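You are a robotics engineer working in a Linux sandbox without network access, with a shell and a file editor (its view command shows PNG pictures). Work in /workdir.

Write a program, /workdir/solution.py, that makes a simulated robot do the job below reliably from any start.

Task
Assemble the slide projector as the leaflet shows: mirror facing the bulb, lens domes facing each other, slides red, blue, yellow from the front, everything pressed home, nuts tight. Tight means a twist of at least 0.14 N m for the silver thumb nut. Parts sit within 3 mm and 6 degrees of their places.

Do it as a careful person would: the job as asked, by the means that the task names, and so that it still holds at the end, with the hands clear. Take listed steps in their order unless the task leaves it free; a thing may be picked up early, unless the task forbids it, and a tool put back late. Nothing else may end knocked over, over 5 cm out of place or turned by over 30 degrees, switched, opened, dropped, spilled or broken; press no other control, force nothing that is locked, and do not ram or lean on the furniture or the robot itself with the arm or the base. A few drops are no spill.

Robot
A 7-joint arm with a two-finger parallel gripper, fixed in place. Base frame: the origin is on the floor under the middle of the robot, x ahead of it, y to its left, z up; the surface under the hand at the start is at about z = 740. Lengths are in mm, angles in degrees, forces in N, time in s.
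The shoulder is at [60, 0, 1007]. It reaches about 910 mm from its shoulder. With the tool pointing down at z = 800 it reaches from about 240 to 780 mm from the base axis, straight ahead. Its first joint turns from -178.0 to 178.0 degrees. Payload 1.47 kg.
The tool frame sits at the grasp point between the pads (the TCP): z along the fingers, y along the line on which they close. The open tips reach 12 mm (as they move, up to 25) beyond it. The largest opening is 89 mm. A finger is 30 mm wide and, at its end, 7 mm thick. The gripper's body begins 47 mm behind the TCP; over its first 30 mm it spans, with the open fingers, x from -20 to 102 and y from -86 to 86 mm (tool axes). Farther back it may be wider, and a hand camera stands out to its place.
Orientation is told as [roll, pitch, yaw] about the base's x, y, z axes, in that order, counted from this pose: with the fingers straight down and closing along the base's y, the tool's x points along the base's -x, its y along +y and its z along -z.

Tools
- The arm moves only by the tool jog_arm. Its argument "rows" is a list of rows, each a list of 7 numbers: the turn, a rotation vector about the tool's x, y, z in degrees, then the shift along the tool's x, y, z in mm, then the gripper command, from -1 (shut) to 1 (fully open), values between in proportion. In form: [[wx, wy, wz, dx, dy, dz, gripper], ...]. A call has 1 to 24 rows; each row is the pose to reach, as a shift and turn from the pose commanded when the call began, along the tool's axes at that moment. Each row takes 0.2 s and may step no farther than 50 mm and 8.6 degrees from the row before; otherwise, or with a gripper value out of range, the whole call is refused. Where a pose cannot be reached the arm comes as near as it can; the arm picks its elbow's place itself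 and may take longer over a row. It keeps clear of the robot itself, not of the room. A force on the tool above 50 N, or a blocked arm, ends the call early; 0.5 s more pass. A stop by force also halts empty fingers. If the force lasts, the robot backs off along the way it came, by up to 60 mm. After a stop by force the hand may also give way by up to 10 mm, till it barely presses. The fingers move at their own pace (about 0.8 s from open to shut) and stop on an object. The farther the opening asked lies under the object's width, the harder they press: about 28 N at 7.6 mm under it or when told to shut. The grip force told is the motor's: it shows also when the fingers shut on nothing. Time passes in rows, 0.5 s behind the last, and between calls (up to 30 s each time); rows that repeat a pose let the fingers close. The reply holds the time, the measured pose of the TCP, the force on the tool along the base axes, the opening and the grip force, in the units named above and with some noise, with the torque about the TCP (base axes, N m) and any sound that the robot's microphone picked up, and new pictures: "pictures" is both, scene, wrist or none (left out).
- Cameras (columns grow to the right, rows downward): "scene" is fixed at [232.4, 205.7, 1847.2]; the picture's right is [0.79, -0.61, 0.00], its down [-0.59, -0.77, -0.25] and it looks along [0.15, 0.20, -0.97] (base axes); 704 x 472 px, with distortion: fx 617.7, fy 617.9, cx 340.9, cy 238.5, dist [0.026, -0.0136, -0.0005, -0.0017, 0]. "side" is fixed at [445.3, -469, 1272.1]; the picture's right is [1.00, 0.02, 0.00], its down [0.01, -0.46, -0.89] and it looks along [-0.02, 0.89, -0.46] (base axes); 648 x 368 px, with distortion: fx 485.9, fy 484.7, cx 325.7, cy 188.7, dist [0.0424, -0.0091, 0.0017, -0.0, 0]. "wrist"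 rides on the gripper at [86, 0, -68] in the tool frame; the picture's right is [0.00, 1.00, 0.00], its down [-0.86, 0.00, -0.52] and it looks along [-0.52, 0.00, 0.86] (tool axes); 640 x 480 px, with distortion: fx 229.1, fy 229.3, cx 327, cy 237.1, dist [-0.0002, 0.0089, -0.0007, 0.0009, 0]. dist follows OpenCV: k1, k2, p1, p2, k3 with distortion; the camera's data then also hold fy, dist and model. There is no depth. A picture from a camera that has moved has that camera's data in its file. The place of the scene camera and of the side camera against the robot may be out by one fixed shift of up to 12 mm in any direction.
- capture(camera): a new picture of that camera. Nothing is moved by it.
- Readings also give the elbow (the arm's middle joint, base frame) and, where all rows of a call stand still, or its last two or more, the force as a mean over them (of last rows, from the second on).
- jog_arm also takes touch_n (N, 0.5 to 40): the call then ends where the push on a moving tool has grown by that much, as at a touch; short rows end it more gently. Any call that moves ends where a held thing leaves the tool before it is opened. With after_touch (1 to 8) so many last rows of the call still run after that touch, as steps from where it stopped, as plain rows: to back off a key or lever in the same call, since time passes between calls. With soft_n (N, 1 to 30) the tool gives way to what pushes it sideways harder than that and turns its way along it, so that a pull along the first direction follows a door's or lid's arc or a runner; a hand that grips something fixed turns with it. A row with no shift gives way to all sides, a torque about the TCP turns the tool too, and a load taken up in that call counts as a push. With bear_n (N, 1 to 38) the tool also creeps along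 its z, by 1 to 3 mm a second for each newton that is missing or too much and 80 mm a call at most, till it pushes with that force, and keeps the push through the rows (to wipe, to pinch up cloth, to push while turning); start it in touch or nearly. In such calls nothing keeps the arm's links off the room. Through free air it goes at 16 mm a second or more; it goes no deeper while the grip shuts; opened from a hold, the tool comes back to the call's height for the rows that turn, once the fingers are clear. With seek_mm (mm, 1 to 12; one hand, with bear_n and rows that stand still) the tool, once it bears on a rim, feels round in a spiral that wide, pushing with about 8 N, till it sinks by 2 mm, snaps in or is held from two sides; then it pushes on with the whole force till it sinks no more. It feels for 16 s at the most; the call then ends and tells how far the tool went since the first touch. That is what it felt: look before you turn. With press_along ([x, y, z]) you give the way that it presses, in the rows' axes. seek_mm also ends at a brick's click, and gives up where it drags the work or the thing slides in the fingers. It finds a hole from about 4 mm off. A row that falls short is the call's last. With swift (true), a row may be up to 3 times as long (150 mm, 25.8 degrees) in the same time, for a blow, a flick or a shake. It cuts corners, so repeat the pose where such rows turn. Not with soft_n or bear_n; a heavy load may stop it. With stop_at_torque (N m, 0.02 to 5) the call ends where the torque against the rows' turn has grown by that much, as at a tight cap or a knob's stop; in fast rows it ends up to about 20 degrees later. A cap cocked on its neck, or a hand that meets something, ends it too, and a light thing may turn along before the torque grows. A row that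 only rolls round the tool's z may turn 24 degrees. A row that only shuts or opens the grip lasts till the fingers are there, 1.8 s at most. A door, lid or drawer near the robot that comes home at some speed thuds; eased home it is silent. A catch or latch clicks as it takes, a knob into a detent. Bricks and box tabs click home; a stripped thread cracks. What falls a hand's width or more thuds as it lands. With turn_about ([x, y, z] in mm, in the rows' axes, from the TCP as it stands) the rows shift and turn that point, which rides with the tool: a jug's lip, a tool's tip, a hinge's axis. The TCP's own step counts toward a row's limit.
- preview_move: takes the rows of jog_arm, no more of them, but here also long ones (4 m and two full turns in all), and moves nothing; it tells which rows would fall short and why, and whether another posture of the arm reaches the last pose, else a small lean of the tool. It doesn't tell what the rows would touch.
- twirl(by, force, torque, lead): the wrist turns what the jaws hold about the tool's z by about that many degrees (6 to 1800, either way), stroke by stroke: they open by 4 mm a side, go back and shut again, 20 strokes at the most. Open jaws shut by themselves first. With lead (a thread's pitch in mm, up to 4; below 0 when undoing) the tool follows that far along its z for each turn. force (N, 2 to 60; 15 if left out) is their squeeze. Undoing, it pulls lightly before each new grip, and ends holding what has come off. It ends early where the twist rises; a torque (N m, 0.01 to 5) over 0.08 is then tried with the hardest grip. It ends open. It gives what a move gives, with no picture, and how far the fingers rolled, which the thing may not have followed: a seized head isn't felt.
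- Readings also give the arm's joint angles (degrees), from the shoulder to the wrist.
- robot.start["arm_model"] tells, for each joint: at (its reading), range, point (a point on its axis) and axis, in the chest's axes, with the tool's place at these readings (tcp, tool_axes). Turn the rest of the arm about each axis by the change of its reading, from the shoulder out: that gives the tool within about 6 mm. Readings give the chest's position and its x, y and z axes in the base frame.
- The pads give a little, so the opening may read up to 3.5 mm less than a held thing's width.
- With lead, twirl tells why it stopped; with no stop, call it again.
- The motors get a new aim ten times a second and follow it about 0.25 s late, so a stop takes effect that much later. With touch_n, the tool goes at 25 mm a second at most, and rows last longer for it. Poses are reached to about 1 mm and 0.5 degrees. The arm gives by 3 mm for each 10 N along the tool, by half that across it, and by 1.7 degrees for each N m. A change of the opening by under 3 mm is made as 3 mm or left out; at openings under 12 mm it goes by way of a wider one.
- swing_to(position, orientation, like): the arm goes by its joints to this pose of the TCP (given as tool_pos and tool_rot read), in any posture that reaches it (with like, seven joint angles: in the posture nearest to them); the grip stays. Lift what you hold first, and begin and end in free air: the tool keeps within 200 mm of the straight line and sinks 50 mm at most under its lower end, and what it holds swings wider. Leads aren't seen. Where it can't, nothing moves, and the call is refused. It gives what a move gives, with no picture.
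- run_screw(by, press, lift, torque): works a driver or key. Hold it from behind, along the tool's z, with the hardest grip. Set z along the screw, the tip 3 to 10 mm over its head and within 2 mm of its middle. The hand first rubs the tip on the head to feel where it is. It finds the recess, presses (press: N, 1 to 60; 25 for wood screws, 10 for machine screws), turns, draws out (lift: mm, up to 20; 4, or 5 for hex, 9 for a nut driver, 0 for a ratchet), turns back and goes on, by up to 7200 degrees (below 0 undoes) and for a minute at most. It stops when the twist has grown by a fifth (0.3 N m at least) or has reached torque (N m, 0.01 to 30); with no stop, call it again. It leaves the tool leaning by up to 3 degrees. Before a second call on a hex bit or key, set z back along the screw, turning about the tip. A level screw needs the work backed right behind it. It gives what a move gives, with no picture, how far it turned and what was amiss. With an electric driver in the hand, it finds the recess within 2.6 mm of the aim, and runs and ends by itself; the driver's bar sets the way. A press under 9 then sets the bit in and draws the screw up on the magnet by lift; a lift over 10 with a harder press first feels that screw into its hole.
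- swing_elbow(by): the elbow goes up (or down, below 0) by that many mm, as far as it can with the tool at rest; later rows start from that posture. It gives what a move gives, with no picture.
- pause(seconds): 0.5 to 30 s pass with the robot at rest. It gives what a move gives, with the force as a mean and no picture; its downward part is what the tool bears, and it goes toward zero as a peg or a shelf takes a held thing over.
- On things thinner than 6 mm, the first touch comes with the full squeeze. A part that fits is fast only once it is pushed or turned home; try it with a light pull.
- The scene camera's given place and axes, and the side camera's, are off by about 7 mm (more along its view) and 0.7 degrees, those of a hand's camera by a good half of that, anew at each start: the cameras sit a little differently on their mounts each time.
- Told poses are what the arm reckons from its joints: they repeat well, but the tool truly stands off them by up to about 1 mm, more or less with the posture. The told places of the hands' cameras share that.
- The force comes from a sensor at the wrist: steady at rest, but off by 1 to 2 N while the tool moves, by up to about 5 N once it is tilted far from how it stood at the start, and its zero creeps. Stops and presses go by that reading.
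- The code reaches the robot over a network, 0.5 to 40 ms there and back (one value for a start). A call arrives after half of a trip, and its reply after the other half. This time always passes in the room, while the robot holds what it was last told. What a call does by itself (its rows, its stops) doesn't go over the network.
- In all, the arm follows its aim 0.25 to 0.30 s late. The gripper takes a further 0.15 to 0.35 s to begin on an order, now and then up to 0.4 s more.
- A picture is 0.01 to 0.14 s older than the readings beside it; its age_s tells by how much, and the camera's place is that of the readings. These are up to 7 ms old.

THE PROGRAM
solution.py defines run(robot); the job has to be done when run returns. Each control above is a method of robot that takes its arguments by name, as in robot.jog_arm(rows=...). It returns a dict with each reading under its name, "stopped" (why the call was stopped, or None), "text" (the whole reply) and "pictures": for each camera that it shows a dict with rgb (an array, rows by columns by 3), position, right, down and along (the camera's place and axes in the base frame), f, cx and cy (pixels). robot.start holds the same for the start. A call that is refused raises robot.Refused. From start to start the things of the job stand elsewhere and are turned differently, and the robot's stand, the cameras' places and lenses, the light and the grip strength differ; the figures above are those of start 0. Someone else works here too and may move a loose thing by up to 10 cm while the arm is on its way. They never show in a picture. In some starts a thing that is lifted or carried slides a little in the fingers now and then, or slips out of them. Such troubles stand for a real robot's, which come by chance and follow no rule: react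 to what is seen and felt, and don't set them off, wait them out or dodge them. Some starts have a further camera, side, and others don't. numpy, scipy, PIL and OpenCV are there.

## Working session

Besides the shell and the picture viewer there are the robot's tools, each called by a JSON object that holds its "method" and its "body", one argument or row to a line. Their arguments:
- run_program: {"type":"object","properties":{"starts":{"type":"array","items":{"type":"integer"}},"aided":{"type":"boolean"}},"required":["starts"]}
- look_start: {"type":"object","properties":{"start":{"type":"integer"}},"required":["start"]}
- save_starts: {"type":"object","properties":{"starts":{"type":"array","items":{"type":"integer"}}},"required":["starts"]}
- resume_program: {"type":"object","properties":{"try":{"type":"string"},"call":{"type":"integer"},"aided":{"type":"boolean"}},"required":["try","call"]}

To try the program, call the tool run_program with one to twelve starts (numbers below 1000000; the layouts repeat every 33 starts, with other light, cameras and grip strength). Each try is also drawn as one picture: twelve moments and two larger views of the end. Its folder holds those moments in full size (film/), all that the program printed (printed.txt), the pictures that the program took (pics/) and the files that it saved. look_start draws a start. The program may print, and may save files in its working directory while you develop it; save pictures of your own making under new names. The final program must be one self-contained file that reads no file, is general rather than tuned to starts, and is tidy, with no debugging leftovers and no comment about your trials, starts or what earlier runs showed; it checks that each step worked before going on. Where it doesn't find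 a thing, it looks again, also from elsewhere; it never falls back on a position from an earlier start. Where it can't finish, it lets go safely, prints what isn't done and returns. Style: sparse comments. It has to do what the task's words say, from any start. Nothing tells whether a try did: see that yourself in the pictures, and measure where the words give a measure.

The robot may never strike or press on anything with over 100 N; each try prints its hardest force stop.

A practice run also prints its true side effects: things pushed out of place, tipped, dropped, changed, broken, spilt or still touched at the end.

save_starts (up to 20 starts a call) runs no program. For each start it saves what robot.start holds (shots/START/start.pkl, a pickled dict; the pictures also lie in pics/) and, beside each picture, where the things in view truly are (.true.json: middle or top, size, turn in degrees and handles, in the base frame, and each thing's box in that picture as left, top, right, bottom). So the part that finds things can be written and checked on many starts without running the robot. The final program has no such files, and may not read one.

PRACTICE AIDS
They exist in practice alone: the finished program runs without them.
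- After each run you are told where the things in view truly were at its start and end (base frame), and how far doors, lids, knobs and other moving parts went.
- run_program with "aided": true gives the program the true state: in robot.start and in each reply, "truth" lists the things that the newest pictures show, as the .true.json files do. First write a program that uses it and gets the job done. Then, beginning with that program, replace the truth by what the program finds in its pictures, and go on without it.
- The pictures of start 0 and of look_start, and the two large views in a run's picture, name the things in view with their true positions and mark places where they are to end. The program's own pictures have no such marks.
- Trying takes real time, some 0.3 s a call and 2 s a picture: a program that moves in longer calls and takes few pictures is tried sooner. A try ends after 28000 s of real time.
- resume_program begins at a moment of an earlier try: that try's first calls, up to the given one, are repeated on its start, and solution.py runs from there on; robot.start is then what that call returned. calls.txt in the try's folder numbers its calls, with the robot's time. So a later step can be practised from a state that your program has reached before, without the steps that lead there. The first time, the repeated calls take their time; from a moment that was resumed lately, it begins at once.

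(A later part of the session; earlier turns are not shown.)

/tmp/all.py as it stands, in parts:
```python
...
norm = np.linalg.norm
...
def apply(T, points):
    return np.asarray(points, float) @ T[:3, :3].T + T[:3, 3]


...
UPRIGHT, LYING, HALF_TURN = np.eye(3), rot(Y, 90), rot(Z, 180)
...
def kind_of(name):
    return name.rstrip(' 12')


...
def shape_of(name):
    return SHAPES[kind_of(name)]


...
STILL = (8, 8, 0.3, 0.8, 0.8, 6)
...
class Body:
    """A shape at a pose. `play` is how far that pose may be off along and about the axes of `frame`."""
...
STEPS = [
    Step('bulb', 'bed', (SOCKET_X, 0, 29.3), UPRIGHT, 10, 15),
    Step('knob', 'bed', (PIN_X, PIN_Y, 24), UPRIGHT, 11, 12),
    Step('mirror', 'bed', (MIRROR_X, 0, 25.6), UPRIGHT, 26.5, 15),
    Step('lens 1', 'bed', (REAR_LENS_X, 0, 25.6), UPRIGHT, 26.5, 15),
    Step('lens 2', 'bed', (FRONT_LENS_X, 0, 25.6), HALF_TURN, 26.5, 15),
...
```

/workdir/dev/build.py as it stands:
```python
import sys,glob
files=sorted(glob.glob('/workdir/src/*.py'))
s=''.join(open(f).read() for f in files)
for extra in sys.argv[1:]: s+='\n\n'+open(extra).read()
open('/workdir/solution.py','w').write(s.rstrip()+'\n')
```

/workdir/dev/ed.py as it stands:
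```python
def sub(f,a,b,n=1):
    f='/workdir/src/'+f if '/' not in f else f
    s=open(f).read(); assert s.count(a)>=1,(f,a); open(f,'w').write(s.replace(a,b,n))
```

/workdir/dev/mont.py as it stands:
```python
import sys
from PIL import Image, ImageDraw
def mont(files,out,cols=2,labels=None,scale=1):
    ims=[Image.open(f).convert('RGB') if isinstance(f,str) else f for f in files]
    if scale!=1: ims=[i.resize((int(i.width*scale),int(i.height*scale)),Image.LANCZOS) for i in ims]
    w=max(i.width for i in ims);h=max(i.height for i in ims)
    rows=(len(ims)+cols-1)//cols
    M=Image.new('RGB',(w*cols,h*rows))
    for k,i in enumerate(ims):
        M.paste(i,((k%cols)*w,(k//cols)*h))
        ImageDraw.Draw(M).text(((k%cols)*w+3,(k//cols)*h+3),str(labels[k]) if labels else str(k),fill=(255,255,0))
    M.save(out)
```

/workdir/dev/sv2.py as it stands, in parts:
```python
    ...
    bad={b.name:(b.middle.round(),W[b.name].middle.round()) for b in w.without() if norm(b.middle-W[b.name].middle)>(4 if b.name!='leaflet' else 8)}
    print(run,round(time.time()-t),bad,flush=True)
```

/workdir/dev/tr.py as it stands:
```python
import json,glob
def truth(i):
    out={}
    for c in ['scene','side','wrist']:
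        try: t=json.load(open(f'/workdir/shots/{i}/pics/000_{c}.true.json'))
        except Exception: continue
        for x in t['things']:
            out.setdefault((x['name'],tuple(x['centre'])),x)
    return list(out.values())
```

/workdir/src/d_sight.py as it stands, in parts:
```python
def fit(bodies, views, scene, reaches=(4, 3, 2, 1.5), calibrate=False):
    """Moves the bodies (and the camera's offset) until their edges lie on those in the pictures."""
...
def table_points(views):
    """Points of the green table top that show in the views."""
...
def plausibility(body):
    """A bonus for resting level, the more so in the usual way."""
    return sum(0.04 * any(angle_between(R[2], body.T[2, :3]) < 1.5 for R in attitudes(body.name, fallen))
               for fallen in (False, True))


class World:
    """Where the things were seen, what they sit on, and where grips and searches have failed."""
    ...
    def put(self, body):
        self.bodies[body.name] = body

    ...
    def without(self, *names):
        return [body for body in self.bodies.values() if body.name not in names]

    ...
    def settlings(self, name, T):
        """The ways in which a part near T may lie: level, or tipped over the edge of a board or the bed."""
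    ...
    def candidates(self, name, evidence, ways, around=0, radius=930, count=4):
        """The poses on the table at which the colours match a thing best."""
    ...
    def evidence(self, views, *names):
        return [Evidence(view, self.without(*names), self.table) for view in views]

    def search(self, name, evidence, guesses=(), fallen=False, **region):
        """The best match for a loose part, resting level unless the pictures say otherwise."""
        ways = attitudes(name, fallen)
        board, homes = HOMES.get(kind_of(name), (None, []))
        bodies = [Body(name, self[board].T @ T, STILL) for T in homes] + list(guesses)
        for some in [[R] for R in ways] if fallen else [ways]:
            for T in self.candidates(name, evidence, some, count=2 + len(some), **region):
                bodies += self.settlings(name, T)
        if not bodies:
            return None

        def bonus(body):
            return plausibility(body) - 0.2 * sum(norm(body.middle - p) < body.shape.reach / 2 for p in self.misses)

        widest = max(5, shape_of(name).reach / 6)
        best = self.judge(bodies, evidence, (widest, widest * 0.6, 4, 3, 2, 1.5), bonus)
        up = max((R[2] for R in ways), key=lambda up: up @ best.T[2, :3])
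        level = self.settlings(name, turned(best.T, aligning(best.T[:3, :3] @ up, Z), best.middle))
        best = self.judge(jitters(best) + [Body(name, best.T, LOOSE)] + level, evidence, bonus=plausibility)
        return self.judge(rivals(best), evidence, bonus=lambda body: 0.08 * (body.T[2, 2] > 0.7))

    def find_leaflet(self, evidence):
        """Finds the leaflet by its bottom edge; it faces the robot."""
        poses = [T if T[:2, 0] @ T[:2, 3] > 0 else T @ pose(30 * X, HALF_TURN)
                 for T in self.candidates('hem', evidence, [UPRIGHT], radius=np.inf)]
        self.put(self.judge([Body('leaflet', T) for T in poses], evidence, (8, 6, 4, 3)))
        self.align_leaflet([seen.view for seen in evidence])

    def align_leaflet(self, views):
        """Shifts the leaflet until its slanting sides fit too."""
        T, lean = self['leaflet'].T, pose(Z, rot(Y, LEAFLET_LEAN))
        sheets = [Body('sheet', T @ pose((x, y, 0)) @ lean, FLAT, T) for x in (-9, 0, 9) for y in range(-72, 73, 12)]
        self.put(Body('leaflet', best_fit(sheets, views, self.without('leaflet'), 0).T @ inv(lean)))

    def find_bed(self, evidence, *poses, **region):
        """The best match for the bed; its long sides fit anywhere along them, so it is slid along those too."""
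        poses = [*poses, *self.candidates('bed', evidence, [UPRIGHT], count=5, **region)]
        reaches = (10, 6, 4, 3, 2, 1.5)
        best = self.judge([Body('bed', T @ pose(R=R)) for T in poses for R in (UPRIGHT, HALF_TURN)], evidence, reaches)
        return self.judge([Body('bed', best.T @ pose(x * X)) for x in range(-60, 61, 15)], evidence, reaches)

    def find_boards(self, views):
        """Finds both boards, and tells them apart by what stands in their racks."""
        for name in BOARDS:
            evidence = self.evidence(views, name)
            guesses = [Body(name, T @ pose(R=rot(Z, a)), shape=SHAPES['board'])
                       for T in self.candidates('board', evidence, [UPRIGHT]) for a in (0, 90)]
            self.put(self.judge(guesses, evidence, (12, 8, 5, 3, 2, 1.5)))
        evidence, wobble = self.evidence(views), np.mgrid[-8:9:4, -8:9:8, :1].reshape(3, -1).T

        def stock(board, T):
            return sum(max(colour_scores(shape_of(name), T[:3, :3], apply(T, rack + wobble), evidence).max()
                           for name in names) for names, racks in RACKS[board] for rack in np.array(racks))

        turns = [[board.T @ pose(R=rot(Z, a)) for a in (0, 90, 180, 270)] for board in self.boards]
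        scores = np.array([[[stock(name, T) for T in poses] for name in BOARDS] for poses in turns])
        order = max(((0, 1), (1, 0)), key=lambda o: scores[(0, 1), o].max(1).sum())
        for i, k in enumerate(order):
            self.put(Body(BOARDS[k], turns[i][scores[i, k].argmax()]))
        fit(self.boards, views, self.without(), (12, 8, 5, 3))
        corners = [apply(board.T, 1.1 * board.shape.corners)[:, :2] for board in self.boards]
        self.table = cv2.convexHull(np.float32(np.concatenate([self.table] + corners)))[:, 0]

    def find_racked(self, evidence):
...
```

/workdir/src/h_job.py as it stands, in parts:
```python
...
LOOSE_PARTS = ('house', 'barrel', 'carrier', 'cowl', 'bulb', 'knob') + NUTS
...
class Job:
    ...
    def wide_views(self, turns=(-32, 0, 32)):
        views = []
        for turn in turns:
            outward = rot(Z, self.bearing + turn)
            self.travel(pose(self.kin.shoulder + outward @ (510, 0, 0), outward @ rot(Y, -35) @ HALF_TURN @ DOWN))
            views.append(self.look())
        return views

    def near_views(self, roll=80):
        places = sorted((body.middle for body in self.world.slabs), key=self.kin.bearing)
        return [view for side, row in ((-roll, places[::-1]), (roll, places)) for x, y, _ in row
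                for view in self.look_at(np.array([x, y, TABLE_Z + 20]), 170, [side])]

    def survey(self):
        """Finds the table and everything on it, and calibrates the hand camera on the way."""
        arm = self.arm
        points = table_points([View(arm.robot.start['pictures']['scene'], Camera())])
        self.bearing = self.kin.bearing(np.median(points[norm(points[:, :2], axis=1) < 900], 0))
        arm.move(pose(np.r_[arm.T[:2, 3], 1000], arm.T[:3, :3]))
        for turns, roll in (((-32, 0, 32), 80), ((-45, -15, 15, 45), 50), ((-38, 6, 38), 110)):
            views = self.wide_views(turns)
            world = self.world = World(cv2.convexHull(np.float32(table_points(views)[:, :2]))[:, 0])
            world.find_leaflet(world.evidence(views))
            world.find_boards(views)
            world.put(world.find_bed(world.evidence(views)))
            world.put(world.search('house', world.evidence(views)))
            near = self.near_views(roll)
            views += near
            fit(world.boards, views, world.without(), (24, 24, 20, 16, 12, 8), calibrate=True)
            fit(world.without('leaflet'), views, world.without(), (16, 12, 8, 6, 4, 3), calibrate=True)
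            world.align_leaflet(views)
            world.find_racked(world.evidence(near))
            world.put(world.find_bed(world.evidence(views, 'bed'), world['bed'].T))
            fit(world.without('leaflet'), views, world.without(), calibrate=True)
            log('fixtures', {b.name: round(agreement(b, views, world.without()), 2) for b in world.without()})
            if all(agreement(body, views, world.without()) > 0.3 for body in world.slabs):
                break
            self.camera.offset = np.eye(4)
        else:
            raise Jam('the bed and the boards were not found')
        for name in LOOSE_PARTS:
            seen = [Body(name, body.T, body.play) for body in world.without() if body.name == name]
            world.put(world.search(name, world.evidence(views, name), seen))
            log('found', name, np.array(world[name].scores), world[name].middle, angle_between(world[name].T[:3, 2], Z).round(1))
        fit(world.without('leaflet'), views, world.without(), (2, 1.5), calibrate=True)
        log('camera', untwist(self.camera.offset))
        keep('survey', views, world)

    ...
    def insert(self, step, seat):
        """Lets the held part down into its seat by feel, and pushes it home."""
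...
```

```bash
cd /workdir; cat > /tmp/e.py <<'E'
import sys; sys.path.insert(0,'dev')
from ed import sub
sub('src/d_sight.py','''        bodies = [Body(name, self[board].T @ T, STILL) for T in homes] + list(guesses)
        for some in [[R] for R in ways] if fallen else [ways]:
            for T in self.candidates(name, evidence, some, count=2 + len(some), **region):
                bodies += self.settlings(name, T)
        if not bodies:
            return None

        def bonus(body):
            return plausibility(body) - 0.2 * sum(norm(body.middle - p) < body.shape.reach / 2 for p in self.misses)
''','''        bodies = [Body(name, self[board].T @ T, STILL) for T in homes]
        scans = [(some, region) for some in ([[R] for R in ways] if fallen else [ways])]
        scans += [([UPRIGHT], dict(around=home.middle, radius=60)) for home in bodies if not region]
        bodies += guesses
        for some, where in scans:
            for T in self.candidates(name, evidence, some, count=2 + len(some), **where):
                bodies += self.settlings(name, T)
        if not bodies:
            return None
        taken = self.misses + [twin.middle for twin in self.without(name) if kind_of(twin.name) == kind_of(name)]

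        def bonus(body):
            return plausibility(body) - 0.2 * sum(norm(body.middle - p) < body.shape.reach / 2 for p in taken)
''')
sub('src/d_sight.py','''        fit(self.boards, views, self.without(), (12, 8, 5, 3))
        corners = [apply(board.T, 1.1 * board.shape.corners)[:, :2] for board in self.boards]
        self.table = cv2.convexHull(np.float32(np.concatenate([self.table] + corners)))[:, 0]
''','''        fit(self.boards, views, self.without(), (12, 8, 5, 3))
        self.find_table(views)
''')
sub('src/d_sight.py','''    def find_leaflet(self, evidence):
''','''    def find_table(self, views):
        points = [table_points(views)] + [apply(board.T, 1.1 * board.shape.corners) for board in self.boards]
        self.table = cv2.convexHull(np.float32(np.concatenate(points)[:, :2]))[:, 0]

    def find_leaflet(self, evidence):
''')
sub('src/h_job.py','''            views = self.wide_views(turns)
            world = self.world = World(cv2.convexHull(np.float32(table_points(views)[:, :2]))[:, 0])
            world.find_leaflet(world.evidence(views))
            world.find_boards(views)
            world.put(world.find_bed(world.evidence(views)))
            world.put(world.search('house', world.evidence(views)))
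            near = self.near_views(roll)
            views += near
''','''            wide = self.wide_views(turns)
            world = self.world = World(None)
            world.find_table(wide)
            world.find_leaflet(world.evidence(wide))
            world.find_boards(wide)
            world.put(world.find_bed(world.evidence(wide)))
            world.put(world.search('house', world.evidence(wide)))
            near = self.near_views(roll)
            views = wide + near
''')
sub('src/h_job.py','''            world.align_leaflet(views)
''','''            world.find_table(wide)
            world.align_leaflet(views)
''')
sub('src/h_job.py','''        fit(world.without('leaflet'), views, world.without(), (2, 1.5), calibrate=True)
''','''        self.lost = {name for name in LOOSE_PARTS if world[name].match < 0.25}
        fit(world.without('leaflet', *self.lost), views, world.without(), (2, 1.5), calibrate=True)
''')
E
python3 /tmp/e.py; grep -n "def kind_of" -A4 src/*.py; sed -i 's/^    print(run,round(time.time()-t),bad,flush=True)/    bad={n:x for n,x in bad.items() if not any(kind_of(b.name)==kind_of(n) and norm(b.middle-x[0])<4 for b in W.without())}\n    print(run,round(time.time()-t),bad,flush=True)/' dev/sv2.py; export OMP_NUM_THREADS=1 OPENBLAS_NUM_THREADS=1; (python3 dev/sv2.py hard 0 > /tmp/o1 2>&1 & python3 dev/sv2.py hard 1 > /tmp/o2 2>&1; wait); cat /tmp/o1 /tmp/o2 | sort | tr -d "'" | cut -c10-300 | tr '\n' '|'
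```

```text
src/b_models.py:143:def kind_of(name):
src/b_models.py-144-    return name.rstrip(' 12')
src/b_models.py-145-
src/b_models.py-146-
src/b_models.py-147-def attitudes(name, fallen=False):
Still running in the background as job /tmp/bash_jobs.1000/32cedb323d7e (pid 9264).
```

```bash
cat /tmp/bash_jobs.1000/32cedb323d7e/stdout; cd /workdir; python3 dev/build.py dev/dbg.py
```

```text
src/b_models.py:143:def kind_of(name):
src/b_models.py-144-    return name.rstrip(' 12')
src/b_models.py-145-
src/b_models.py-146-
src/b_models.py-147-def attitudes(name, fallen=False):
110 56 {}|111 57 {}|112 52 {}|113 54 {}|114 53 {}|115 52 {}|116 54 {}|117 51 {}|121 53 {}|122 55 {}|132 57 {}|133 58 {}|134 57 {}|135 54 {}|136 51 {}|137 53 {}|138 53 {}|139 54 {}|140 58 {}|141 56 {}|142 55 {}|151 57 {}|151 60 {}|152 59 {}|153 60 {}|156 60 {}|157 56 {}|158 56 {}|159 55 {}|160 53 {barrel: (array([703., 257., 770.]), array([ 63., -23., 765.])), nut 1: (array([578.,  39., 754.]), array([636.,   6., 755.]))}|161 56 {}|162 55 {}|163 54 {}|164 50 {}|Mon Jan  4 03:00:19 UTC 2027
```

```bash
cd /workdir; python3 -c "
exec(open('/workdir/dev/base.py').read())
s=shape_of('lens 1'); print(s.reach, s.middle, [apply(x.seat,s.middle) for x in STEPS[3:5]], shape_of('nut 1').reach)"
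```

```text
41.3977354453115 [ 3.   0.  29.9] [array([-66. ,   0. ,  55.5]), array([-16. ,   0. ,  55.5])] 16.24138233033137
```

{"method": "run_program", "body": {
  "starts": [165,166,167,168,169,170,171,172,173,174,175,193]
}}

```text
start 165: the program ran to its end; ended at 1020 s after 401 calls; force stops 0; side effects: none; picture: runs/037_start165/film.png
truly, at the start (base frame, mm): projector bed middle [444.0, 421.0, 788.0], turned -34.0 degrees; black-framed mirror middle [134.0, 636.0, 779.0], turned -45.0 degrees; condenser lens middle [101.0, 670.0, 779.0], turned -45.0 degrees; condenser lens middle [172.0, 599.0, 779.0], turned -45.0 degrees; green heat filter middle [205.0, 566.0, 779.0], turned -45.0 degrees; red lamp house middle [217.0, 828.0, 795.0], turned 143.0 degrees; cream slide carrier middle [691.0, 278.0, 770.0], turned -42.0 degrees; red glass slide middle [591.0, 189.0, 774.0], turned -44.0 degrees; blue glass slide middle [620.0, 161.0, 774.0], turned -44.0 degrees; yellow glass slide middle [562.0, 217.0, 774.0], turned -44.0 degrees; black lens barrel middle [785.0, 251.0, 774.0], turned -44.0 degrees; brass strap middle [690.0, 205.0, 761.0], turned -44.0 degrees; projector bulb middle [238.0, 532.0, 780.0], turned -45.0 degrees; black chimney cowl middle [65.0, 702.0, 756.0], turned 67.0 degrees; cream tilt knob middle [751.0, 106.0, 758.0], turned 89.0 degrees; silver thumb nut middle [663.0, 113.0, 755.0], turned -44.0 degrees
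truly, at the end (base frame, mm): projector bed middle [444.0, 421.0, 788.0], turned -34.0 degrees; black-framed mirror middle [330.0, 500.0, 796.0], turned -34.0 degrees; condenser lens middle [390.0, 458.0, 796.0], turned -34.0 degrees; condenser lens middle [431.0, 430.0, 796.0], turned 146.0 degrees; green heat filter middle [410.0, 444.0, 796.0], turned 146.0 degrees; red lamp house middle [380.0, 463.0, 808.0], turned -34.0 degrees; cream slide carrier middle [467.0, 405.0, 781.0], turned -34.0 degrees; red glass slide middle [435.0, 357.0, 802.0], turned -34.0 degrees; blue glass slide middle [467.0, 405.0, 802.0], turned -34.0 degrees; yellow glass slide middle [501.0, 453.0, 802.0], turned -34.0 degrees; black lens barrel middle [529.0, 363.0, 795.0], turned -34.0 degrees; brass strap middle [522.0, 368.0, 821.0], turned -35.0 degrees; projector bulb middle [358.0, 479.0, 797.0], turned -84.0 degrees; black chimney cowl middle [357.0, 479.0, 856.0], turned 20.0 degrees; cream tilt knob middle [532.0, 301.0, 773.0], turned -159.0 degrees; silver thumb nut middle [543.0, 398.0, 831.0], turned 10.0 degrees
The projector is assembled.

start 166: the program ran to its end; ended at 1049 s after 393 calls; force stops 0; side effects: none; picture: runs/037_start166/film.png
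truly, at the start (base frame, mm): projector bed middle [346.0, 476.0, 788.0], turned 61.0 degrees; black-framed mirror middle [57.0, 642.0, 779.0], turned -47.0 degrees; condenser lens middle [25.0, 676.0, 779.0], turned -47.0 degrees; condenser lens middle [93.0, 603.0, 779.0], turned -47.0 degrees; green heat filter middle [125.0, 569.0, 779.0], turned -47.0 degrees; red lamp house middle [109.0, 818.0, 796.0], turned -67.0 degrees; cream slide carrier middle [587.0, 329.0, 770.0], turned -48.0 degrees; red glass slide middle [511.0, 212.0, 774.0], turned -48.0 degrees; blue glass slide middle [538.0, 182.0, 774.0], turned -48.0 degrees; yellow glass slide middle [484.0, 241.0, 774.0], turned -48.0 degrees; black lens barrel middle [771.0, 358.0, 764.0], turned 177.0 degrees; brass strap middle [611.0, 222.0, 761.0], turned -48.0 degrees; projector bulb middle [157.0, 535.0, 780.0], turned -47.0 degrees; black chimney cowl middle [126.0, 486.0, 756.0], turned 161.0 degrees; cream tilt knob middle [795.0, 223.0, 758.0], turned 106.0 degrees; silver thumb nut middle [578.0, 131.0, 755.0], turned -48.0 degrees
truly, at the end (base frame, mm): projector bed middle [346.0, 476.0, 788.0], turned 61.0 degrees; black-framed mirror middle [279.0, 355.0, 796.0], turned 61.0 degrees; condenser lens middle [314.0, 419.0, 796.0], turned 61.0 degrees; condenser lens middle [338.0, 462.0, 796.0], turned -119.0 degrees; green heat filter middle [326.0, 441.0, 796.0], turned -119.0 degrees; red lamp house middle [309.0, 409.0, 808.0], turned 61.0 degrees; cream slide carrier middle [360.0, 501.0, 781.0], turned 61.0 degrees; red glass slide middle [410.0, 473.0, 802.0], turned -119.0 degrees; blue glass slide middle [360.0, 501.0, 802.0], turned -119.0 degrees; yellow glass slide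 middle [309.0, 530.0, 802.0], turned 61.0 degrees; black lens barrel middle [396.0, 565.0, 795.0], turned 61.0 degrees; brass strap middle [391.0, 559.0, 821.0], turned -121.0 degrees; projector bulb middle [295.0, 385.0, 797.0], turned -75.0 degrees; black chimney cowl middle [295.0, 385.0, 856.0], turned 86.0 degrees; cream tilt knob middle [457.0, 574.0, 773.0], turned 135.0 degrees; silver thumb nut middle [360.0, 576.0, 831.0], turned -10.0 degrees
The projector is assembled.

start 167: the program ran to its end; ended at 1028 s after 407 calls; force stops 0; side effects: none; picture: runs/037_start167/film.png
truly, at the start (base frame, mm): projector bed middle [556.0, 467.0, 788.0], turned 165.0 degrees; black-framed mirror middle [231.0, 671.0, 779.0], turned -46.0 degrees; condenser lens middle [199.0, 705.0, 779.0], turned -46.0 degrees; condenser lens middle [268.0, 633.0, 779.0], turned -46.0 degrees; green heat filter middle [300.0, 599.0, 779.0], turned -46.0 degrees; red lamp house middle [266.0, 808.0, 797.0], turned 43.0 degrees; cream slide carrier middle [714.0, 311.0, 770.0], turned -45.0 degrees; red glass slide middle [643.0, 191.0, 774.0], turned -45.0 degrees; blue glass slide middle [672.0, 163.0, 774.0], turned -45.0 degrees; yellow glass slide middle [615.0, 219.0, 774.0], turned -45.0 degrees; black lens barrel middle [858.0, 328.0, 765.0], turned -42.0 degrees; brass strap middle [742.0, 205.0, 761.0], turned -45.0 degrees; projector bulb middle [333.0, 565.0, 780.0], turned -46.0 degrees; black chimney cowl middle [370.0, 604.0, 759.0], turned 51.0 degrees; cream tilt knob middle [829.0, 97.0, 754.0], turned -161.0 degrees; silver thumb nut middle [730.0, 119.0, 755.0], turned 62.0 degrees
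truly, at the end (base frame, mm): projector bed middle [556.0, 466.0, 788.0], turned 165.0 degrees; black-framed mirror middle [690.0, 430.0, 796.0], turned 165.0 degrees; condenser lens middle [620.0, 449.0, 796.0], turned 165.0 degrees; condenser lens middle [572.0, 462.0, 796.0], turned -15.0 degrees; green heat filter middle [595.0, 456.0, 796.0], turned 165.0 degrees; red lamp house middle [629.0, 447.0, 808.0], turned 165.0 degrees; cream slide carrier middle [529.0, 474.0, 781.0], turned -15.0 degrees; red glass slide middle [545.0, 530.0, 802.0], turned -15.0 degrees; blue glass slide middle [529.0, 474.0, 802.0], turned -15.0 degrees; yellow glass slide middle [514.0, 418.0, 802.0], turned -15.0 degrees; black lens barrel middle [457.0, 493.0, 795.0], turned 165.0 degrees; brass strap middle [465.0, 492.0, 821.0], turned -15.0 degrees; projector bulb middle [656.0, 439.0, 797.0], turned -162.0 degrees; black chimney cowl middle [656.0, 440.0, 856.0], turned 85.0 degrees; cream tilt knob middle [434.0, 550.0, 773.0], turned -91.0 degrees; silver thumb nut middle [455.0, 455.0, 831.0], turned 84.0 degrees
The projector is assembled.

start 168: the program ran to its end; ended at 1116 s after 434 calls; force stops 0; side effects: none; picture: runs/037_start168/film.png
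truly, at the start (base frame, mm): projector bed middle [402.0, 419.0, 788.0], turned 75.0 degrees; black-framed mirror middle [37.0, 642.0, 779.0], turned -55.0 degrees; condenser lens middle [10.0, 680.0, 779.0], turned -55.0 degrees; condenser lens middle [68.0, 599.0, 779.0], turned -55.0 degrees; green heat filter middle [96.0, 561.0, 779.0], turned -55.0 degrees; red lamp house middle [193.0, 746.0, 797.0], turned 5.0 degrees; cream slide carrier middle [601.0, 304.0, 770.0], turned -50.0 degrees; red glass slide middle [521.0, 191.0, 774.0], turned -50.0 degrees; blue glass slide middle [546.0, 160.0, 774.0], turned -50.0 degrees; yellow glass slide middle [495.0, 221.0, 774.0], turned -50.0 degrees; black lens barrel middle [683.0, 283.0, 774.0], turned 47.0 degrees; brass strap middle [620.0, 196.0, 761.0], turned -50.0 degrees; projector bulb middle [123.0, 522.0, 780.0], turned -55.0 degrees; black chimney cowl middle [307.0, 640.0, 757.0], turned -15.0 degrees; cream tilt knob middle [723.0, 132.0, 758.0], turned -121.0 degrees; silver thumb nut middle [567.0, 104.0, 755.0], turned 116.0 degrees
truly, at the end (base frame, mm): projector bed middle [402.0, 419.0, 788.0], turned 75.0 degrees; black-framed mirror middle [367.0, 285.0, 796.0], turned 75.0 degrees; condenser lens middle [385.0, 356.0, 796.0], turned 75.0 degrees; condenser lens middle [398.0, 404.0, 796.0], turned -105.0 degrees; green heat filter middle [391.0, 380.0, 796.0], turned -104.0 degrees; red lamp house middle [382.0, 345.0, 808.0], turned 75.0 degrees; cream slide carrier middle [409.0, 447.0, 781.0], turned 75.0 degrees; red glass slide middle [465.0, 432.0, 802.0], turned -105.0 degrees; blue glass slide middle [410.0, 446.0, 802.0], turned -105.0 degrees; yellow glass slide middle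 [353.0, 461.0, 802.0], turned -105.0 degrees; black lens barrel middle [428.0, 518.0, 796.0], turned 75.0 degrees; brass strap middle [427.0, 510.0, 821.0], turned -105.0 degrees; projector bulb middle [375.0, 319.0, 797.0], turned -90.0 degrees; black chimney cowl middle [375.0, 318.0, 856.0], turned -6.0 degrees; cream tilt knob middle [485.0, 542.0, 773.0], turned -121.0 degrees; silver thumb nut middle [390.0, 520.0, 831.0], turned 146.0 degrees
The projector is assembled.

start 169: the program ran to its end; ended at 1069 s after 413 calls; force stops 0; side effects: none; picture: runs/037_start169/film.png
truly, at the start (base frame, mm): projector bed middle [330.0, 321.0, 788.0], turned 122.0 degrees; black-framed mirror middle [29.0, 561.0, 779.0], turned -37.0 degrees; condenser lens middle [-9.0, 589.0, 779.0], turned -37.0 degrees; condenser lens middle [71.0, 529.0, 779.0], turned -37.0 degrees; green heat filter middle [108.0, 501.0, 779.0], turned -37.0 degrees; red lamp house middle [125.0, 716.0, 797.0], turned -126.0 degrees; cream slide carrier middle [591.0, 209.0, 770.0], turned 141.0 degrees; red glass slide middle [456.0, 76.0, 774.0], turned -44.0 degrees; blue glass slide middle [485.0, 48.0, 774.0], turned -44.0 degrees; yellow glass slide middle [428.0, 104.0, 774.0], turned -44.0 degrees; black lens barrel middle [694.0, 301.0, 765.0], turned 179.0 degrees; brass strap middle [555.0, 92.0, 761.0], turned -44.0 degrees; projector bulb middle [146.0, 472.0, 780.0], turned -37.0 degrees; black chimney cowl middle [211.0, 548.0, 759.0], turned 140.0 degrees; cream tilt knob middle [704.0, 42.0, 749.0], turned -13.0 degrees; silver thumb nut middle [529.0, -1.0, 755.0], turned -44.0 degrees
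truly, at the end (base frame, mm): projector bed middle [330.0, 321.0, 788.0], turned 122.0 degrees; black-framed mirror middle [403.0, 203.0, 796.0], turned 122.0 degrees; condenser lens middle [365.0, 264.0, 796.0], turned 122.0 degrees; condenser lens middle [339.0, 308.0, 796.0], turned -58.0 degrees; green heat filter middle [351.0, 286.0, 796.0], turned -58.0 degrees; red lamp house middle [370.0, 255.0, 808.0], turned 122.0 degrees; cream slide carrier middle [315.0, 345.0, 781.0], turned -58.0 degrees; red glass slide middle [364.0, 375.0, 802.0], turned -58.0 degrees; blue glass slide middle [315.0, 345.0, 802.0], turned -58.0 degrees; yellow glass slide middle [266.0, 314.0, 802.0], turned -58.0 degrees; black lens barrel middle [276.0, 407.0, 795.0], turned 122.0 degrees; brass strap middle [281.0, 401.0, 821.0], turned -59.0 degrees; projector bulb middle [385.0, 233.0, 797.0], turned -104.0 degrees; black chimney cowl middle [385.0, 232.0, 856.0], turned 163.0 degrees; cream tilt knob middle [298.0, 466.0, 773.0], turned 59.0 degrees; silver thumb nut middle [249.0, 381.0, 831.0], turned 33.0 degrees
The projector is assembled.

start 170: the program ran to its end; ended at 1030 s after 384 calls; force stops 0; side effects: none; picture: runs/037_start170/film.png
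truly, at the start (base frame, mm): projector bed middle [401.0, 438.0, 788.0], turned 49.0 degrees; black-framed mirror middle [138.0, 574.0, 779.0], turned -21.0 degrees; condenser lens middle [94.0, 591.0, 779.0], turned -21.0 degrees; condenser lens middle [188.0, 555.0, 779.0], turned -21.0 degrees; green heat filter middle [231.0, 538.0, 779.0], turned -21.0 degrees; red lamp house middle [186.0, 687.0, 797.0], turned -108.0 degrees; cream slide carrier middle [607.0, 291.0, 770.0], turned -42.0 degrees; red glass slide middle [544.0, 167.0, 774.0], turned -42.0 degrees; blue glass slide middle [573.0, 141.0, 774.0], turned -42.0 degrees; yellow glass slide middle [514.0, 194.0, 774.0], turned -42.0 degrees; black lens barrel middle [708.0, 291.0, 774.0], turned 17.0 degrees; brass strap middle [641.0, 187.0, 761.0], turned -42.0 degrees; projector bulb middle [275.0, 521.0, 780.0], turned -21.0 degrees; black chimney cowl middle [276.0, 613.0, 759.0], turned 152.0 degrees; cream tilt knob middle [751.0, 111.0, 755.0], turned -84.0 degrees; silver thumb nut middle [618.0, 93.0, 755.0], turned -42.0 degrees
truly, at the end (base frame, mm): projector bed middle [401.0, 437.0, 788.0], turned 49.0 degrees; black-framed mirror middle [310.0, 333.0, 796.0], turned 49.0 degrees; condenser lens middle [358.0, 388.0, 796.0], turned 49.0 degrees; condenser lens middle [391.0, 425.0, 796.0], turned -131.0 degrees; green heat filter middle [374.0, 406.0, 796.0], turned -131.0 degrees; red lamp house middle [350.0, 380.0, 808.0], turned 49.0 degrees; cream slide carrier middle [420.0, 458.0, 781.0], turned 49.0 degrees; red glass slide middle [463.0, 421.0, 802.0], turned -132.0 degrees; blue glass slide middle [420.0, 458.0, 802.0], turned 49.0 degrees; yellow glass slide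 middle [376.0, 497.0, 802.0], turned 49.0 degrees; black lens barrel middle [469.0, 514.0, 795.0], turned 49.0 degrees; brass strap middle [462.0, 509.0, 821.0], turned 49.0 degrees; projector bulb middle [332.0, 359.0, 797.0], turned -86.0 degrees; black chimney cowl middle [332.0, 359.0, 856.0], turned 113.0 degrees; cream tilt knob middle [530.0, 510.0, 773.0], turned 41.0 degrees; silver thumb nut middle [435.0, 532.0, 831.0], turned -27.0 degrees
The projector is assembled.

start 171: the program ran to its end; ended at 1077 s after 395 calls; force stops 0; side effects: none; picture: runs/037_start171/film.png
truly, at the start (base frame, mm): projector bed middle [414.0, 267.0, 788.0], turned 57.0 degrees; black-framed mirror middle [38.0, 464.0, 779.0], turned -45.0 degrees; condenser lens middle [4.0, 497.0, 779.0], turned -45.0 degrees; condenser lens middle [76.0, 427.0, 779.0], turned -45.0 degrees; green heat filter middle [109.0, 394.0, 779.0], turned -45.0 degrees; red lamp house middle [179.0, 620.0, 797.0], turned -108.0 degrees; cream slide carrier middle [564.0, 170.0, 770.0], turned -45.0 degrees; red glass slide middle [494.0, 49.0, 774.0], turned -45.0 degrees; blue glass slide middle [522.0, 21.0, 774.0], turned -45.0 degrees; yellow glass slide middle [466.0, 77.0, 774.0], turned -45.0 degrees; black lens barrel middle [649.0, 157.0, 774.0], turned 112.0 degrees; brass strap middle [593.0, 64.0, 761.0], turned -45.0 degrees; projector bulb middle [260.0, 368.0, 752.0], turned -2.0 degrees; black chimney cowl middle [189.0, 471.0, 759.0], turned -153.0 degrees; cream tilt knob middle [758.0, 29.0, 749.0], turned 148.0 degrees; silver thumb nut middle [565.0, -28.0, 755.0], turned -45.0 degrees
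truly, at the end (base frame, mm): projector bed middle [414.0, 267.0, 788.0], turned 57.0 degrees; black-framed mirror middle [338.0, 151.0, 796.0], turned 57.0 degrees; condenser lens middle [379.0, 212.0, 796.0], turned 57.0 degrees; condenser lens middle [405.0, 254.0, 796.0], turned -123.0 degrees; green heat filter middle [391.0, 233.0, 796.0], turned -123.0 degrees; red lamp house middle [373.0, 203.0, 808.0], turned 58.0 degrees; cream slide carrier middle [430.0, 291.0, 781.0], turned 57.0 degrees; red glass slide middle [479.0, 259.0, 802.0], turned -123.0 degrees; blue glass slide middle [430.0, 291.0, 802.0], turned -123.0 degrees; yellow glass slide middle [381.0, 323.0, 802.0], turned -123.0 degrees; black lens barrel middle [469.0, 352.0, 796.0], turned 57.0 degrees; brass strap middle [466.0, 345.0, 821.0], turned -123.0 degrees; projector bulb middle [358.0, 180.0, 797.0], turned 12.0 degrees; black chimney cowl middle [358.0, 179.0, 856.0], turned 177.0 degrees; cream tilt knob middle [531.0, 358.0, 773.0], turned -149.0 degrees; silver thumb nut middle [434.0, 366.0, 831.0], turned 16.0 degrees
The projector is assembled.

start 172: the program ran to its end; ended at 1150 s after 450 calls; force stops 0; side effects: none; picture: runs/037_start172/film.png
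truly, at the start (base frame, mm): projector bed middle [501.0, 416.0, 788.0], turned 107.0 degrees; black-framed mirror middle [173.0, 654.0, 779.0], turned -48.0 degrees; condenser lens middle [142.0, 689.0, 779.0], turned -48.0 degrees; condenser lens middle [208.0, 615.0, 779.0], turned -48.0 degrees; green heat filter middle [240.0, 579.0, 779.0], turned -48.0 degrees; red lamp house middle [375.0, 780.0, 796.0], turned 55.0 degrees; cream slide carrier middle [714.0, 311.0, 770.0], turned -45.0 degrees; red glass slide middle [643.0, 191.0, 774.0], turned -45.0 degrees; blue glass slide middle [672.0, 163.0, 774.0], turned -45.0 degrees; yellow glass slide middle [615.0, 219.0, 774.0], turned -45.0 degrees; black lens barrel middle [852.0, 319.0, 770.0], turned 42.0 degrees; brass strap middle [742.0, 205.0, 761.0], turned -45.0 degrees; projector bulb middle [271.0, 544.0, 780.0], turned -48.0 degrees; black chimney cowl middle [332.0, 635.0, 759.0], turned -33.0 degrees; cream tilt knob middle [866.0, 131.0, 749.0], turned -42.0 degrees; silver thumb nut middle [714.0, 113.0, 755.0], turned -45.0 degrees
truly, at the end (base frame, mm): projector bed middle [501.0, 416.0, 788.0], turned 107.0 degrees; black-framed mirror middle [542.0, 283.0, 796.0], turned 107.0 degrees; condenser lens middle [521.0, 353.0, 796.0], turned 107.0 degrees; condenser lens middle [506.0, 401.0, 796.0], turned -73.0 degrees; green heat filter middle [513.0, 377.0, 796.0], turned -73.0 degrees; red lamp house middle [524.0, 342.0, 808.0], turned 107.0 degrees; cream slide carrier middle [493.0, 443.0, 781.0], turned -73.0 degrees; red glass slide middle [548.0, 460.0, 802.0], turned -73.0 degrees; blue glass slide middle [493.0, 443.0, 802.0], turned -73.0 degrees; yellow glass slide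 middle [438.0, 426.0, 802.0], turned -73.0 degrees; black lens barrel middle [471.0, 513.0, 795.0], turned 107.0 degrees; brass strap middle [474.0, 506.0, 821.0], turned -73.0 degrees; projector bulb middle [532.0, 316.0, 797.0], turned -104.0 degrees; black chimney cowl middle [532.0, 316.0, 856.0], turned -48.0 degrees; cream tilt knob middle [507.0, 564.0, 773.0], turned -17.0 degrees; silver thumb nut middle [438.0, 495.0, 831.0], turned -25.0 degrees
The projector is assembled.

start 173: the program ran to its end; ended at 1007 s after 383 calls; force stops 0; side effects: none; picture: runs/037_start173/film.png
truly, at the start (base frame, mm): projector bed middle [504.0, 417.0, 788.0], turned -116.0 degrees; black-framed mirror middle [126.0, 596.0, 779.0], turned -44.0 degrees; condenser lens middle [93.0, 628.0, 779.0], turned -44.0 degrees; condenser lens middle [164.0, 559.0, 779.0], turned -44.0 degrees; green heat filter middle [198.0, 526.0, 779.0], turned -44.0 degrees; red lamp house middle [267.0, 757.0, 797.0], turned -138.0 degrees; cream slide carrier middle [767.0, 354.0, 761.0], turned 54.0 degrees; red glass slide middle [573.0, 191.0, 774.0], turned -45.0 degrees; blue glass slide middle [601.0, 163.0, 774.0], turned -45.0 degrees; yellow glass slide middle [544.0, 219.0, 774.0], turned -45.0 degrees; black lens barrel middle [768.0, 248.0, 774.0], turned -46.0 degrees; brass strap middle [672.0, 205.0, 761.0], turned -45.0 degrees; projector bulb middle [232.0, 493.0, 780.0], turned -44.0 degrees; black chimney cowl middle [382.0, 624.0, 759.0], turned -4.0 degrees; cream tilt knob middle [653.0, 50.0, 758.0], turned -137.0 degrees; silver thumb nut middle [643.0, 113.0, 755.0], turned -45.0 degrees
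truly, at the end (base frame, mm): projector bed middle [504.0, 417.0, 788.0], turned -116.0 degrees; black-framed mirror middle [565.0, 541.0, 796.0], turned -116.0 degrees; condenser lens middle [533.0, 476.0, 796.0], turned -116.0 degrees; condenser lens middle [511.0, 431.0, 796.0], turned 64.0 degrees; green heat filter middle [522.0, 454.0, 796.0], turned -116.0 degrees; red lamp house middle [537.0, 484.0, 808.0], turned -116.0 degrees; cream slide carrier middle [491.0, 392.0, 781.0], turned 64.0 degrees; red glass slide middle [439.0, 417.0, 802.0], turned -116.0 degrees; blue glass slide middle [491.0, 392.0, 802.0], turned -116.0 degrees; yellow glass slide middle [544.0, 367.0, 802.0], turned -116.0 degrees; black lens barrel middle [459.0, 324.0, 795.0], turned -116.0 degrees; brass strap middle [462.0, 332.0, 821.0], turned -116.0 degrees; projector bulb middle [550.0, 510.0, 797.0], turned -129.0 degrees; black chimney cowl middle [549.0, 509.0, 856.0], turned -26.0 degrees; cream tilt knob middle [398.0, 312.0, 773.0], turned -141.0 degrees; silver thumb nut middle [496.0, 316.0, 831.0], turned -9.0 degrees
The projector is assembled.

start 174: the program ran to its end; ended at 1003 s after 388 calls; force stops 0; side effects: none; picture: runs/037_start174/film.png
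truly, at the start (base frame, mm): projector bed middle [314.0, 470.0, 788.0], turned 65.0 degrees; black-framed mirror middle [6.0, 612.0, 779.0], turned -43.0 degrees; condenser lens middle [-29.0, 644.0, 779.0], turned -43.0 degrees; condenser lens middle [45.0, 576.0, 779.0], turned -43.0 degrees; green heat filter middle [79.0, 544.0, 779.0], turned -43.0 degrees; red lamp house middle [87.0, 787.0, 795.0], turned -143.0 degrees; cream slide carrier middle [526.0, 284.0, 770.0], turned 141.0 degrees; red glass slide middle [438.0, 192.0, 774.0], turned -42.0 degrees; blue glass slide middle [468.0, 165.0, 774.0], turned -42.0 degrees; yellow glass slide middle [408.0, 219.0, 774.0], turned -42.0 degrees; black lens barrel middle [630.0, 258.0, 774.0], turned -43.0 degrees; brass strap middle [536.0, 211.0, 761.0], turned -42.0 degrees; projector bulb middle [114.0, 513.0, 780.0], turned -43.0 degrees; black chimney cowl middle [192.0, 722.0, 759.0], turned 107.0 degrees; cream tilt knob middle [385.0, 244.0, 754.0], turned -140.0 degrees; silver thumb nut middle [512.0, 118.0, 755.0], turned -42.0 degrees
truly, at the end (base frame, mm): projector bed middle [314.0, 470.0, 788.0], turned 65.0 degrees; black-framed mirror middle [256.0, 344.0, 796.0], turned 65.0 degrees; condenser lens middle [286.0, 411.0, 796.0], turned 65.0 degrees; condenser lens middle [308.0, 456.0, 796.0], turned -115.0 degrees; green heat filter middle [297.0, 433.0, 796.0], turned -115.0 degrees; red lamp house middle [281.0, 401.0, 808.0], turned 65.0 degrees; cream slide carrier middle [326.0, 496.0, 781.0], turned -115.0 degrees; red glass slide middle [378.0, 471.0, 802.0], turned -115.0 degrees; blue glass slide middle [326.0, 496.0, 802.0], turned -115.0 degrees; yellow glass slide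 middle [273.0, 521.0, 802.0], turned 65.0 degrees; black lens barrel middle [357.0, 563.0, 795.0], turned 65.0 degrees; brass strap middle [354.0, 556.0, 821.0], turned -115.0 degrees; projector bulb middle [270.0, 376.0, 797.0], turned -71.0 degrees; black chimney cowl middle [269.0, 375.0, 856.0], turned 143.0 degrees; cream tilt knob middle [417.0, 577.0, 773.0], turned -123.0 degrees; silver thumb nut middle [320.0, 571.0, 831.0], turned -4.0 degrees
The projector is assembled.

start 175: the program did not end by itself; ended at 65 s after 24 calls; force stops 0; side effects: none; picture: runs/037_start175/film.png
truly, at the start (base frame, mm): projector bed middle [483.0, 406.0, 788.0], turned 165.0 degrees; black-framed mirror middle [161.0, 607.0, 779.0], turned -36.0 degrees; condenser lens middle [123.0, 635.0, 779.0], turned -36.0 degrees; condenser lens middle [204.0, 575.0, 779.0], turned -36.0 degrees; green heat filter middle [241.0, 548.0, 779.0], turned -36.0 degrees; red lamp house middle [210.0, 765.0, 797.0], turned 135.0 degrees; cream slide carrier middle [675.0, 276.0, 770.0], turned -43.0 degrees; red glass slide middle [609.0, 153.0, 774.0], turned -43.0 degrees; blue glass slide middle [638.0, 126.0, 774.0], turned -43.0 degrees; yellow glass slide middle [579.0, 180.0, 774.0], turned -43.0 degrees; black lens barrel middle [853.0, 256.0, 770.0], turned 82.0 degrees; brass strap middle [707.0, 171.0, 761.0], turned -43.0 degrees; projector bulb middle [279.0, 520.0, 780.0], turned -36.0 degrees; black chimney cowl middle [313.0, 672.0, 759.0], turned -173.0 degrees; cream tilt knob middle [805.0, 111.0, 758.0], turned -148.0 degrees; silver thumb nut middle [681.0, 61.0, 755.0], turned 96.0 degrees
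truly, at the end (base frame, mm): projector bed middle [483.0, 406.0, 788.0], turned 165.0 degrees; black-framed mirror middle [161.0, 607.0, 779.0], turned -36.0 degrees; condenser lens middle [123.0, 635.0, 779.0], turned -36.0 degrees; condenser lens middle [204.0, 575.0, 779.0], turned -36.0 degrees; green heat filter middle [241.0, 548.0, 779.0], turned -36.0 degrees; red lamp house middle [210.0, 765.0, 797.0], turned 135.0 degrees; cream slide carrier middle [675.0, 276.0, 770.0], turned -43.0 degrees; red glass slide middle [609.0, 153.0, 774.0], turned -43.0 degrees; blue glass slide middle [638.0, 126.0, 774.0], turned -43.0 degrees; yellow glass slide middle [579.0, 180.0, 774.0], turned -43.0 degrees; black lens barrel middle [853.0, 256.0, 770.0], turned 82.0 degrees; brass strap middle [707.0, 171.0, 761.0], turned -43.0 degrees; projector bulb middle [279.0, 520.0, 780.0], turned -36.0 degrees; black chimney cowl middle [313.0, 672.0, 759.0], turned -173.0 degrees; cream tilt knob middle [805.0, 111.0, 758.0], turned -148.0 degrees; silver thumb nut middle [681.0, 61.0, 755.0], turned 96.0 degrees

start 193: the program ran to its end; ended at 1030 s after 407 calls; force stops 0; side effects: none; picture: runs/037_start193/film.png
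truly, at the start (base frame, mm): projector bed middle [446.0, 334.0, 788.0], turned 51.0 degrees; black-framed mirror middle [84.0, 532.0, 779.0], turned -41.0 degrees; condenser lens middle [48.0, 562.0, 779.0], turned -41.0 degrees; condenser lens middle [124.0, 497.0, 779.0], turned -41.0 degrees; green heat filter middle [160.0, 467.0, 779.0], turned -41.0 degrees; red lamp house middle [102.0, 656.0, 797.0], turned -30.0 degrees; cream slide carrier middle [584.0, 239.0, 770.0], turned -42.0 degrees; red glass slide middle [521.0, 114.0, 774.0], turned -42.0 degrees; blue glass slide middle [551.0, 88.0, 774.0], turned -42.0 degrees; yellow glass slide middle [491.0, 141.0, 774.0], turned -42.0 degrees; black lens barrel middle [702.0, 257.0, 770.0], turned 56.0 degrees; brass strap middle [619.0, 135.0, 761.0], turned -42.0 degrees; projector bulb middle [196.0, 436.0, 780.0], turned -41.0 degrees; black chimney cowl middle [285.0, 533.0, 759.0], turned 82.0 degrees; cream tilt knob middle [482.0, 59.0, 749.0], turned 13.0 degrees; silver thumb nut middle [578.0, 39.0, 755.0], turned 133.0 degrees
truly, at the end (base frame, mm): projector bed middle [446.0, 334.0, 788.0], turned 51.0 degrees; black-framed mirror middle [358.0, 227.0, 796.0], turned 51.0 degrees; condenser lens middle [404.0, 283.0, 796.0], turned 51.0 degrees; condenser lens middle [436.0, 322.0, 796.0], turned -129.0 degrees; green heat filter middle [420.0, 302.0, 796.0], turned -129.0 degrees; red lamp house middle [396.0, 275.0, 808.0], turned 51.0 degrees; cream slide carrier middle [464.0, 355.0, 781.0], turned 50.0 degrees; red glass slide middle [507.0, 318.0, 802.0], turned -130.0 degrees; blue glass slide middle [463.0, 356.0, 802.0], turned -130.0 degrees; yellow glass slide middle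 [419.0, 392.0, 802.0], turned -130.0 degrees; black lens barrel middle [510.0, 413.0, 795.0], turned 50.0 degrees; brass strap middle [506.0, 406.0, 821.0], turned -130.0 degrees; projector bulb middle [380.0, 254.0, 797.0], turned -98.0 degrees; black chimney cowl middle [379.0, 253.0, 856.0], turned 66.0 degrees; cream tilt knob middle [572.0, 411.0, 773.0], turned -31.0 degrees; silver thumb nut middle [477.0, 430.0, 831.0], turned 164.0 degrees
The projector is assembled.
```

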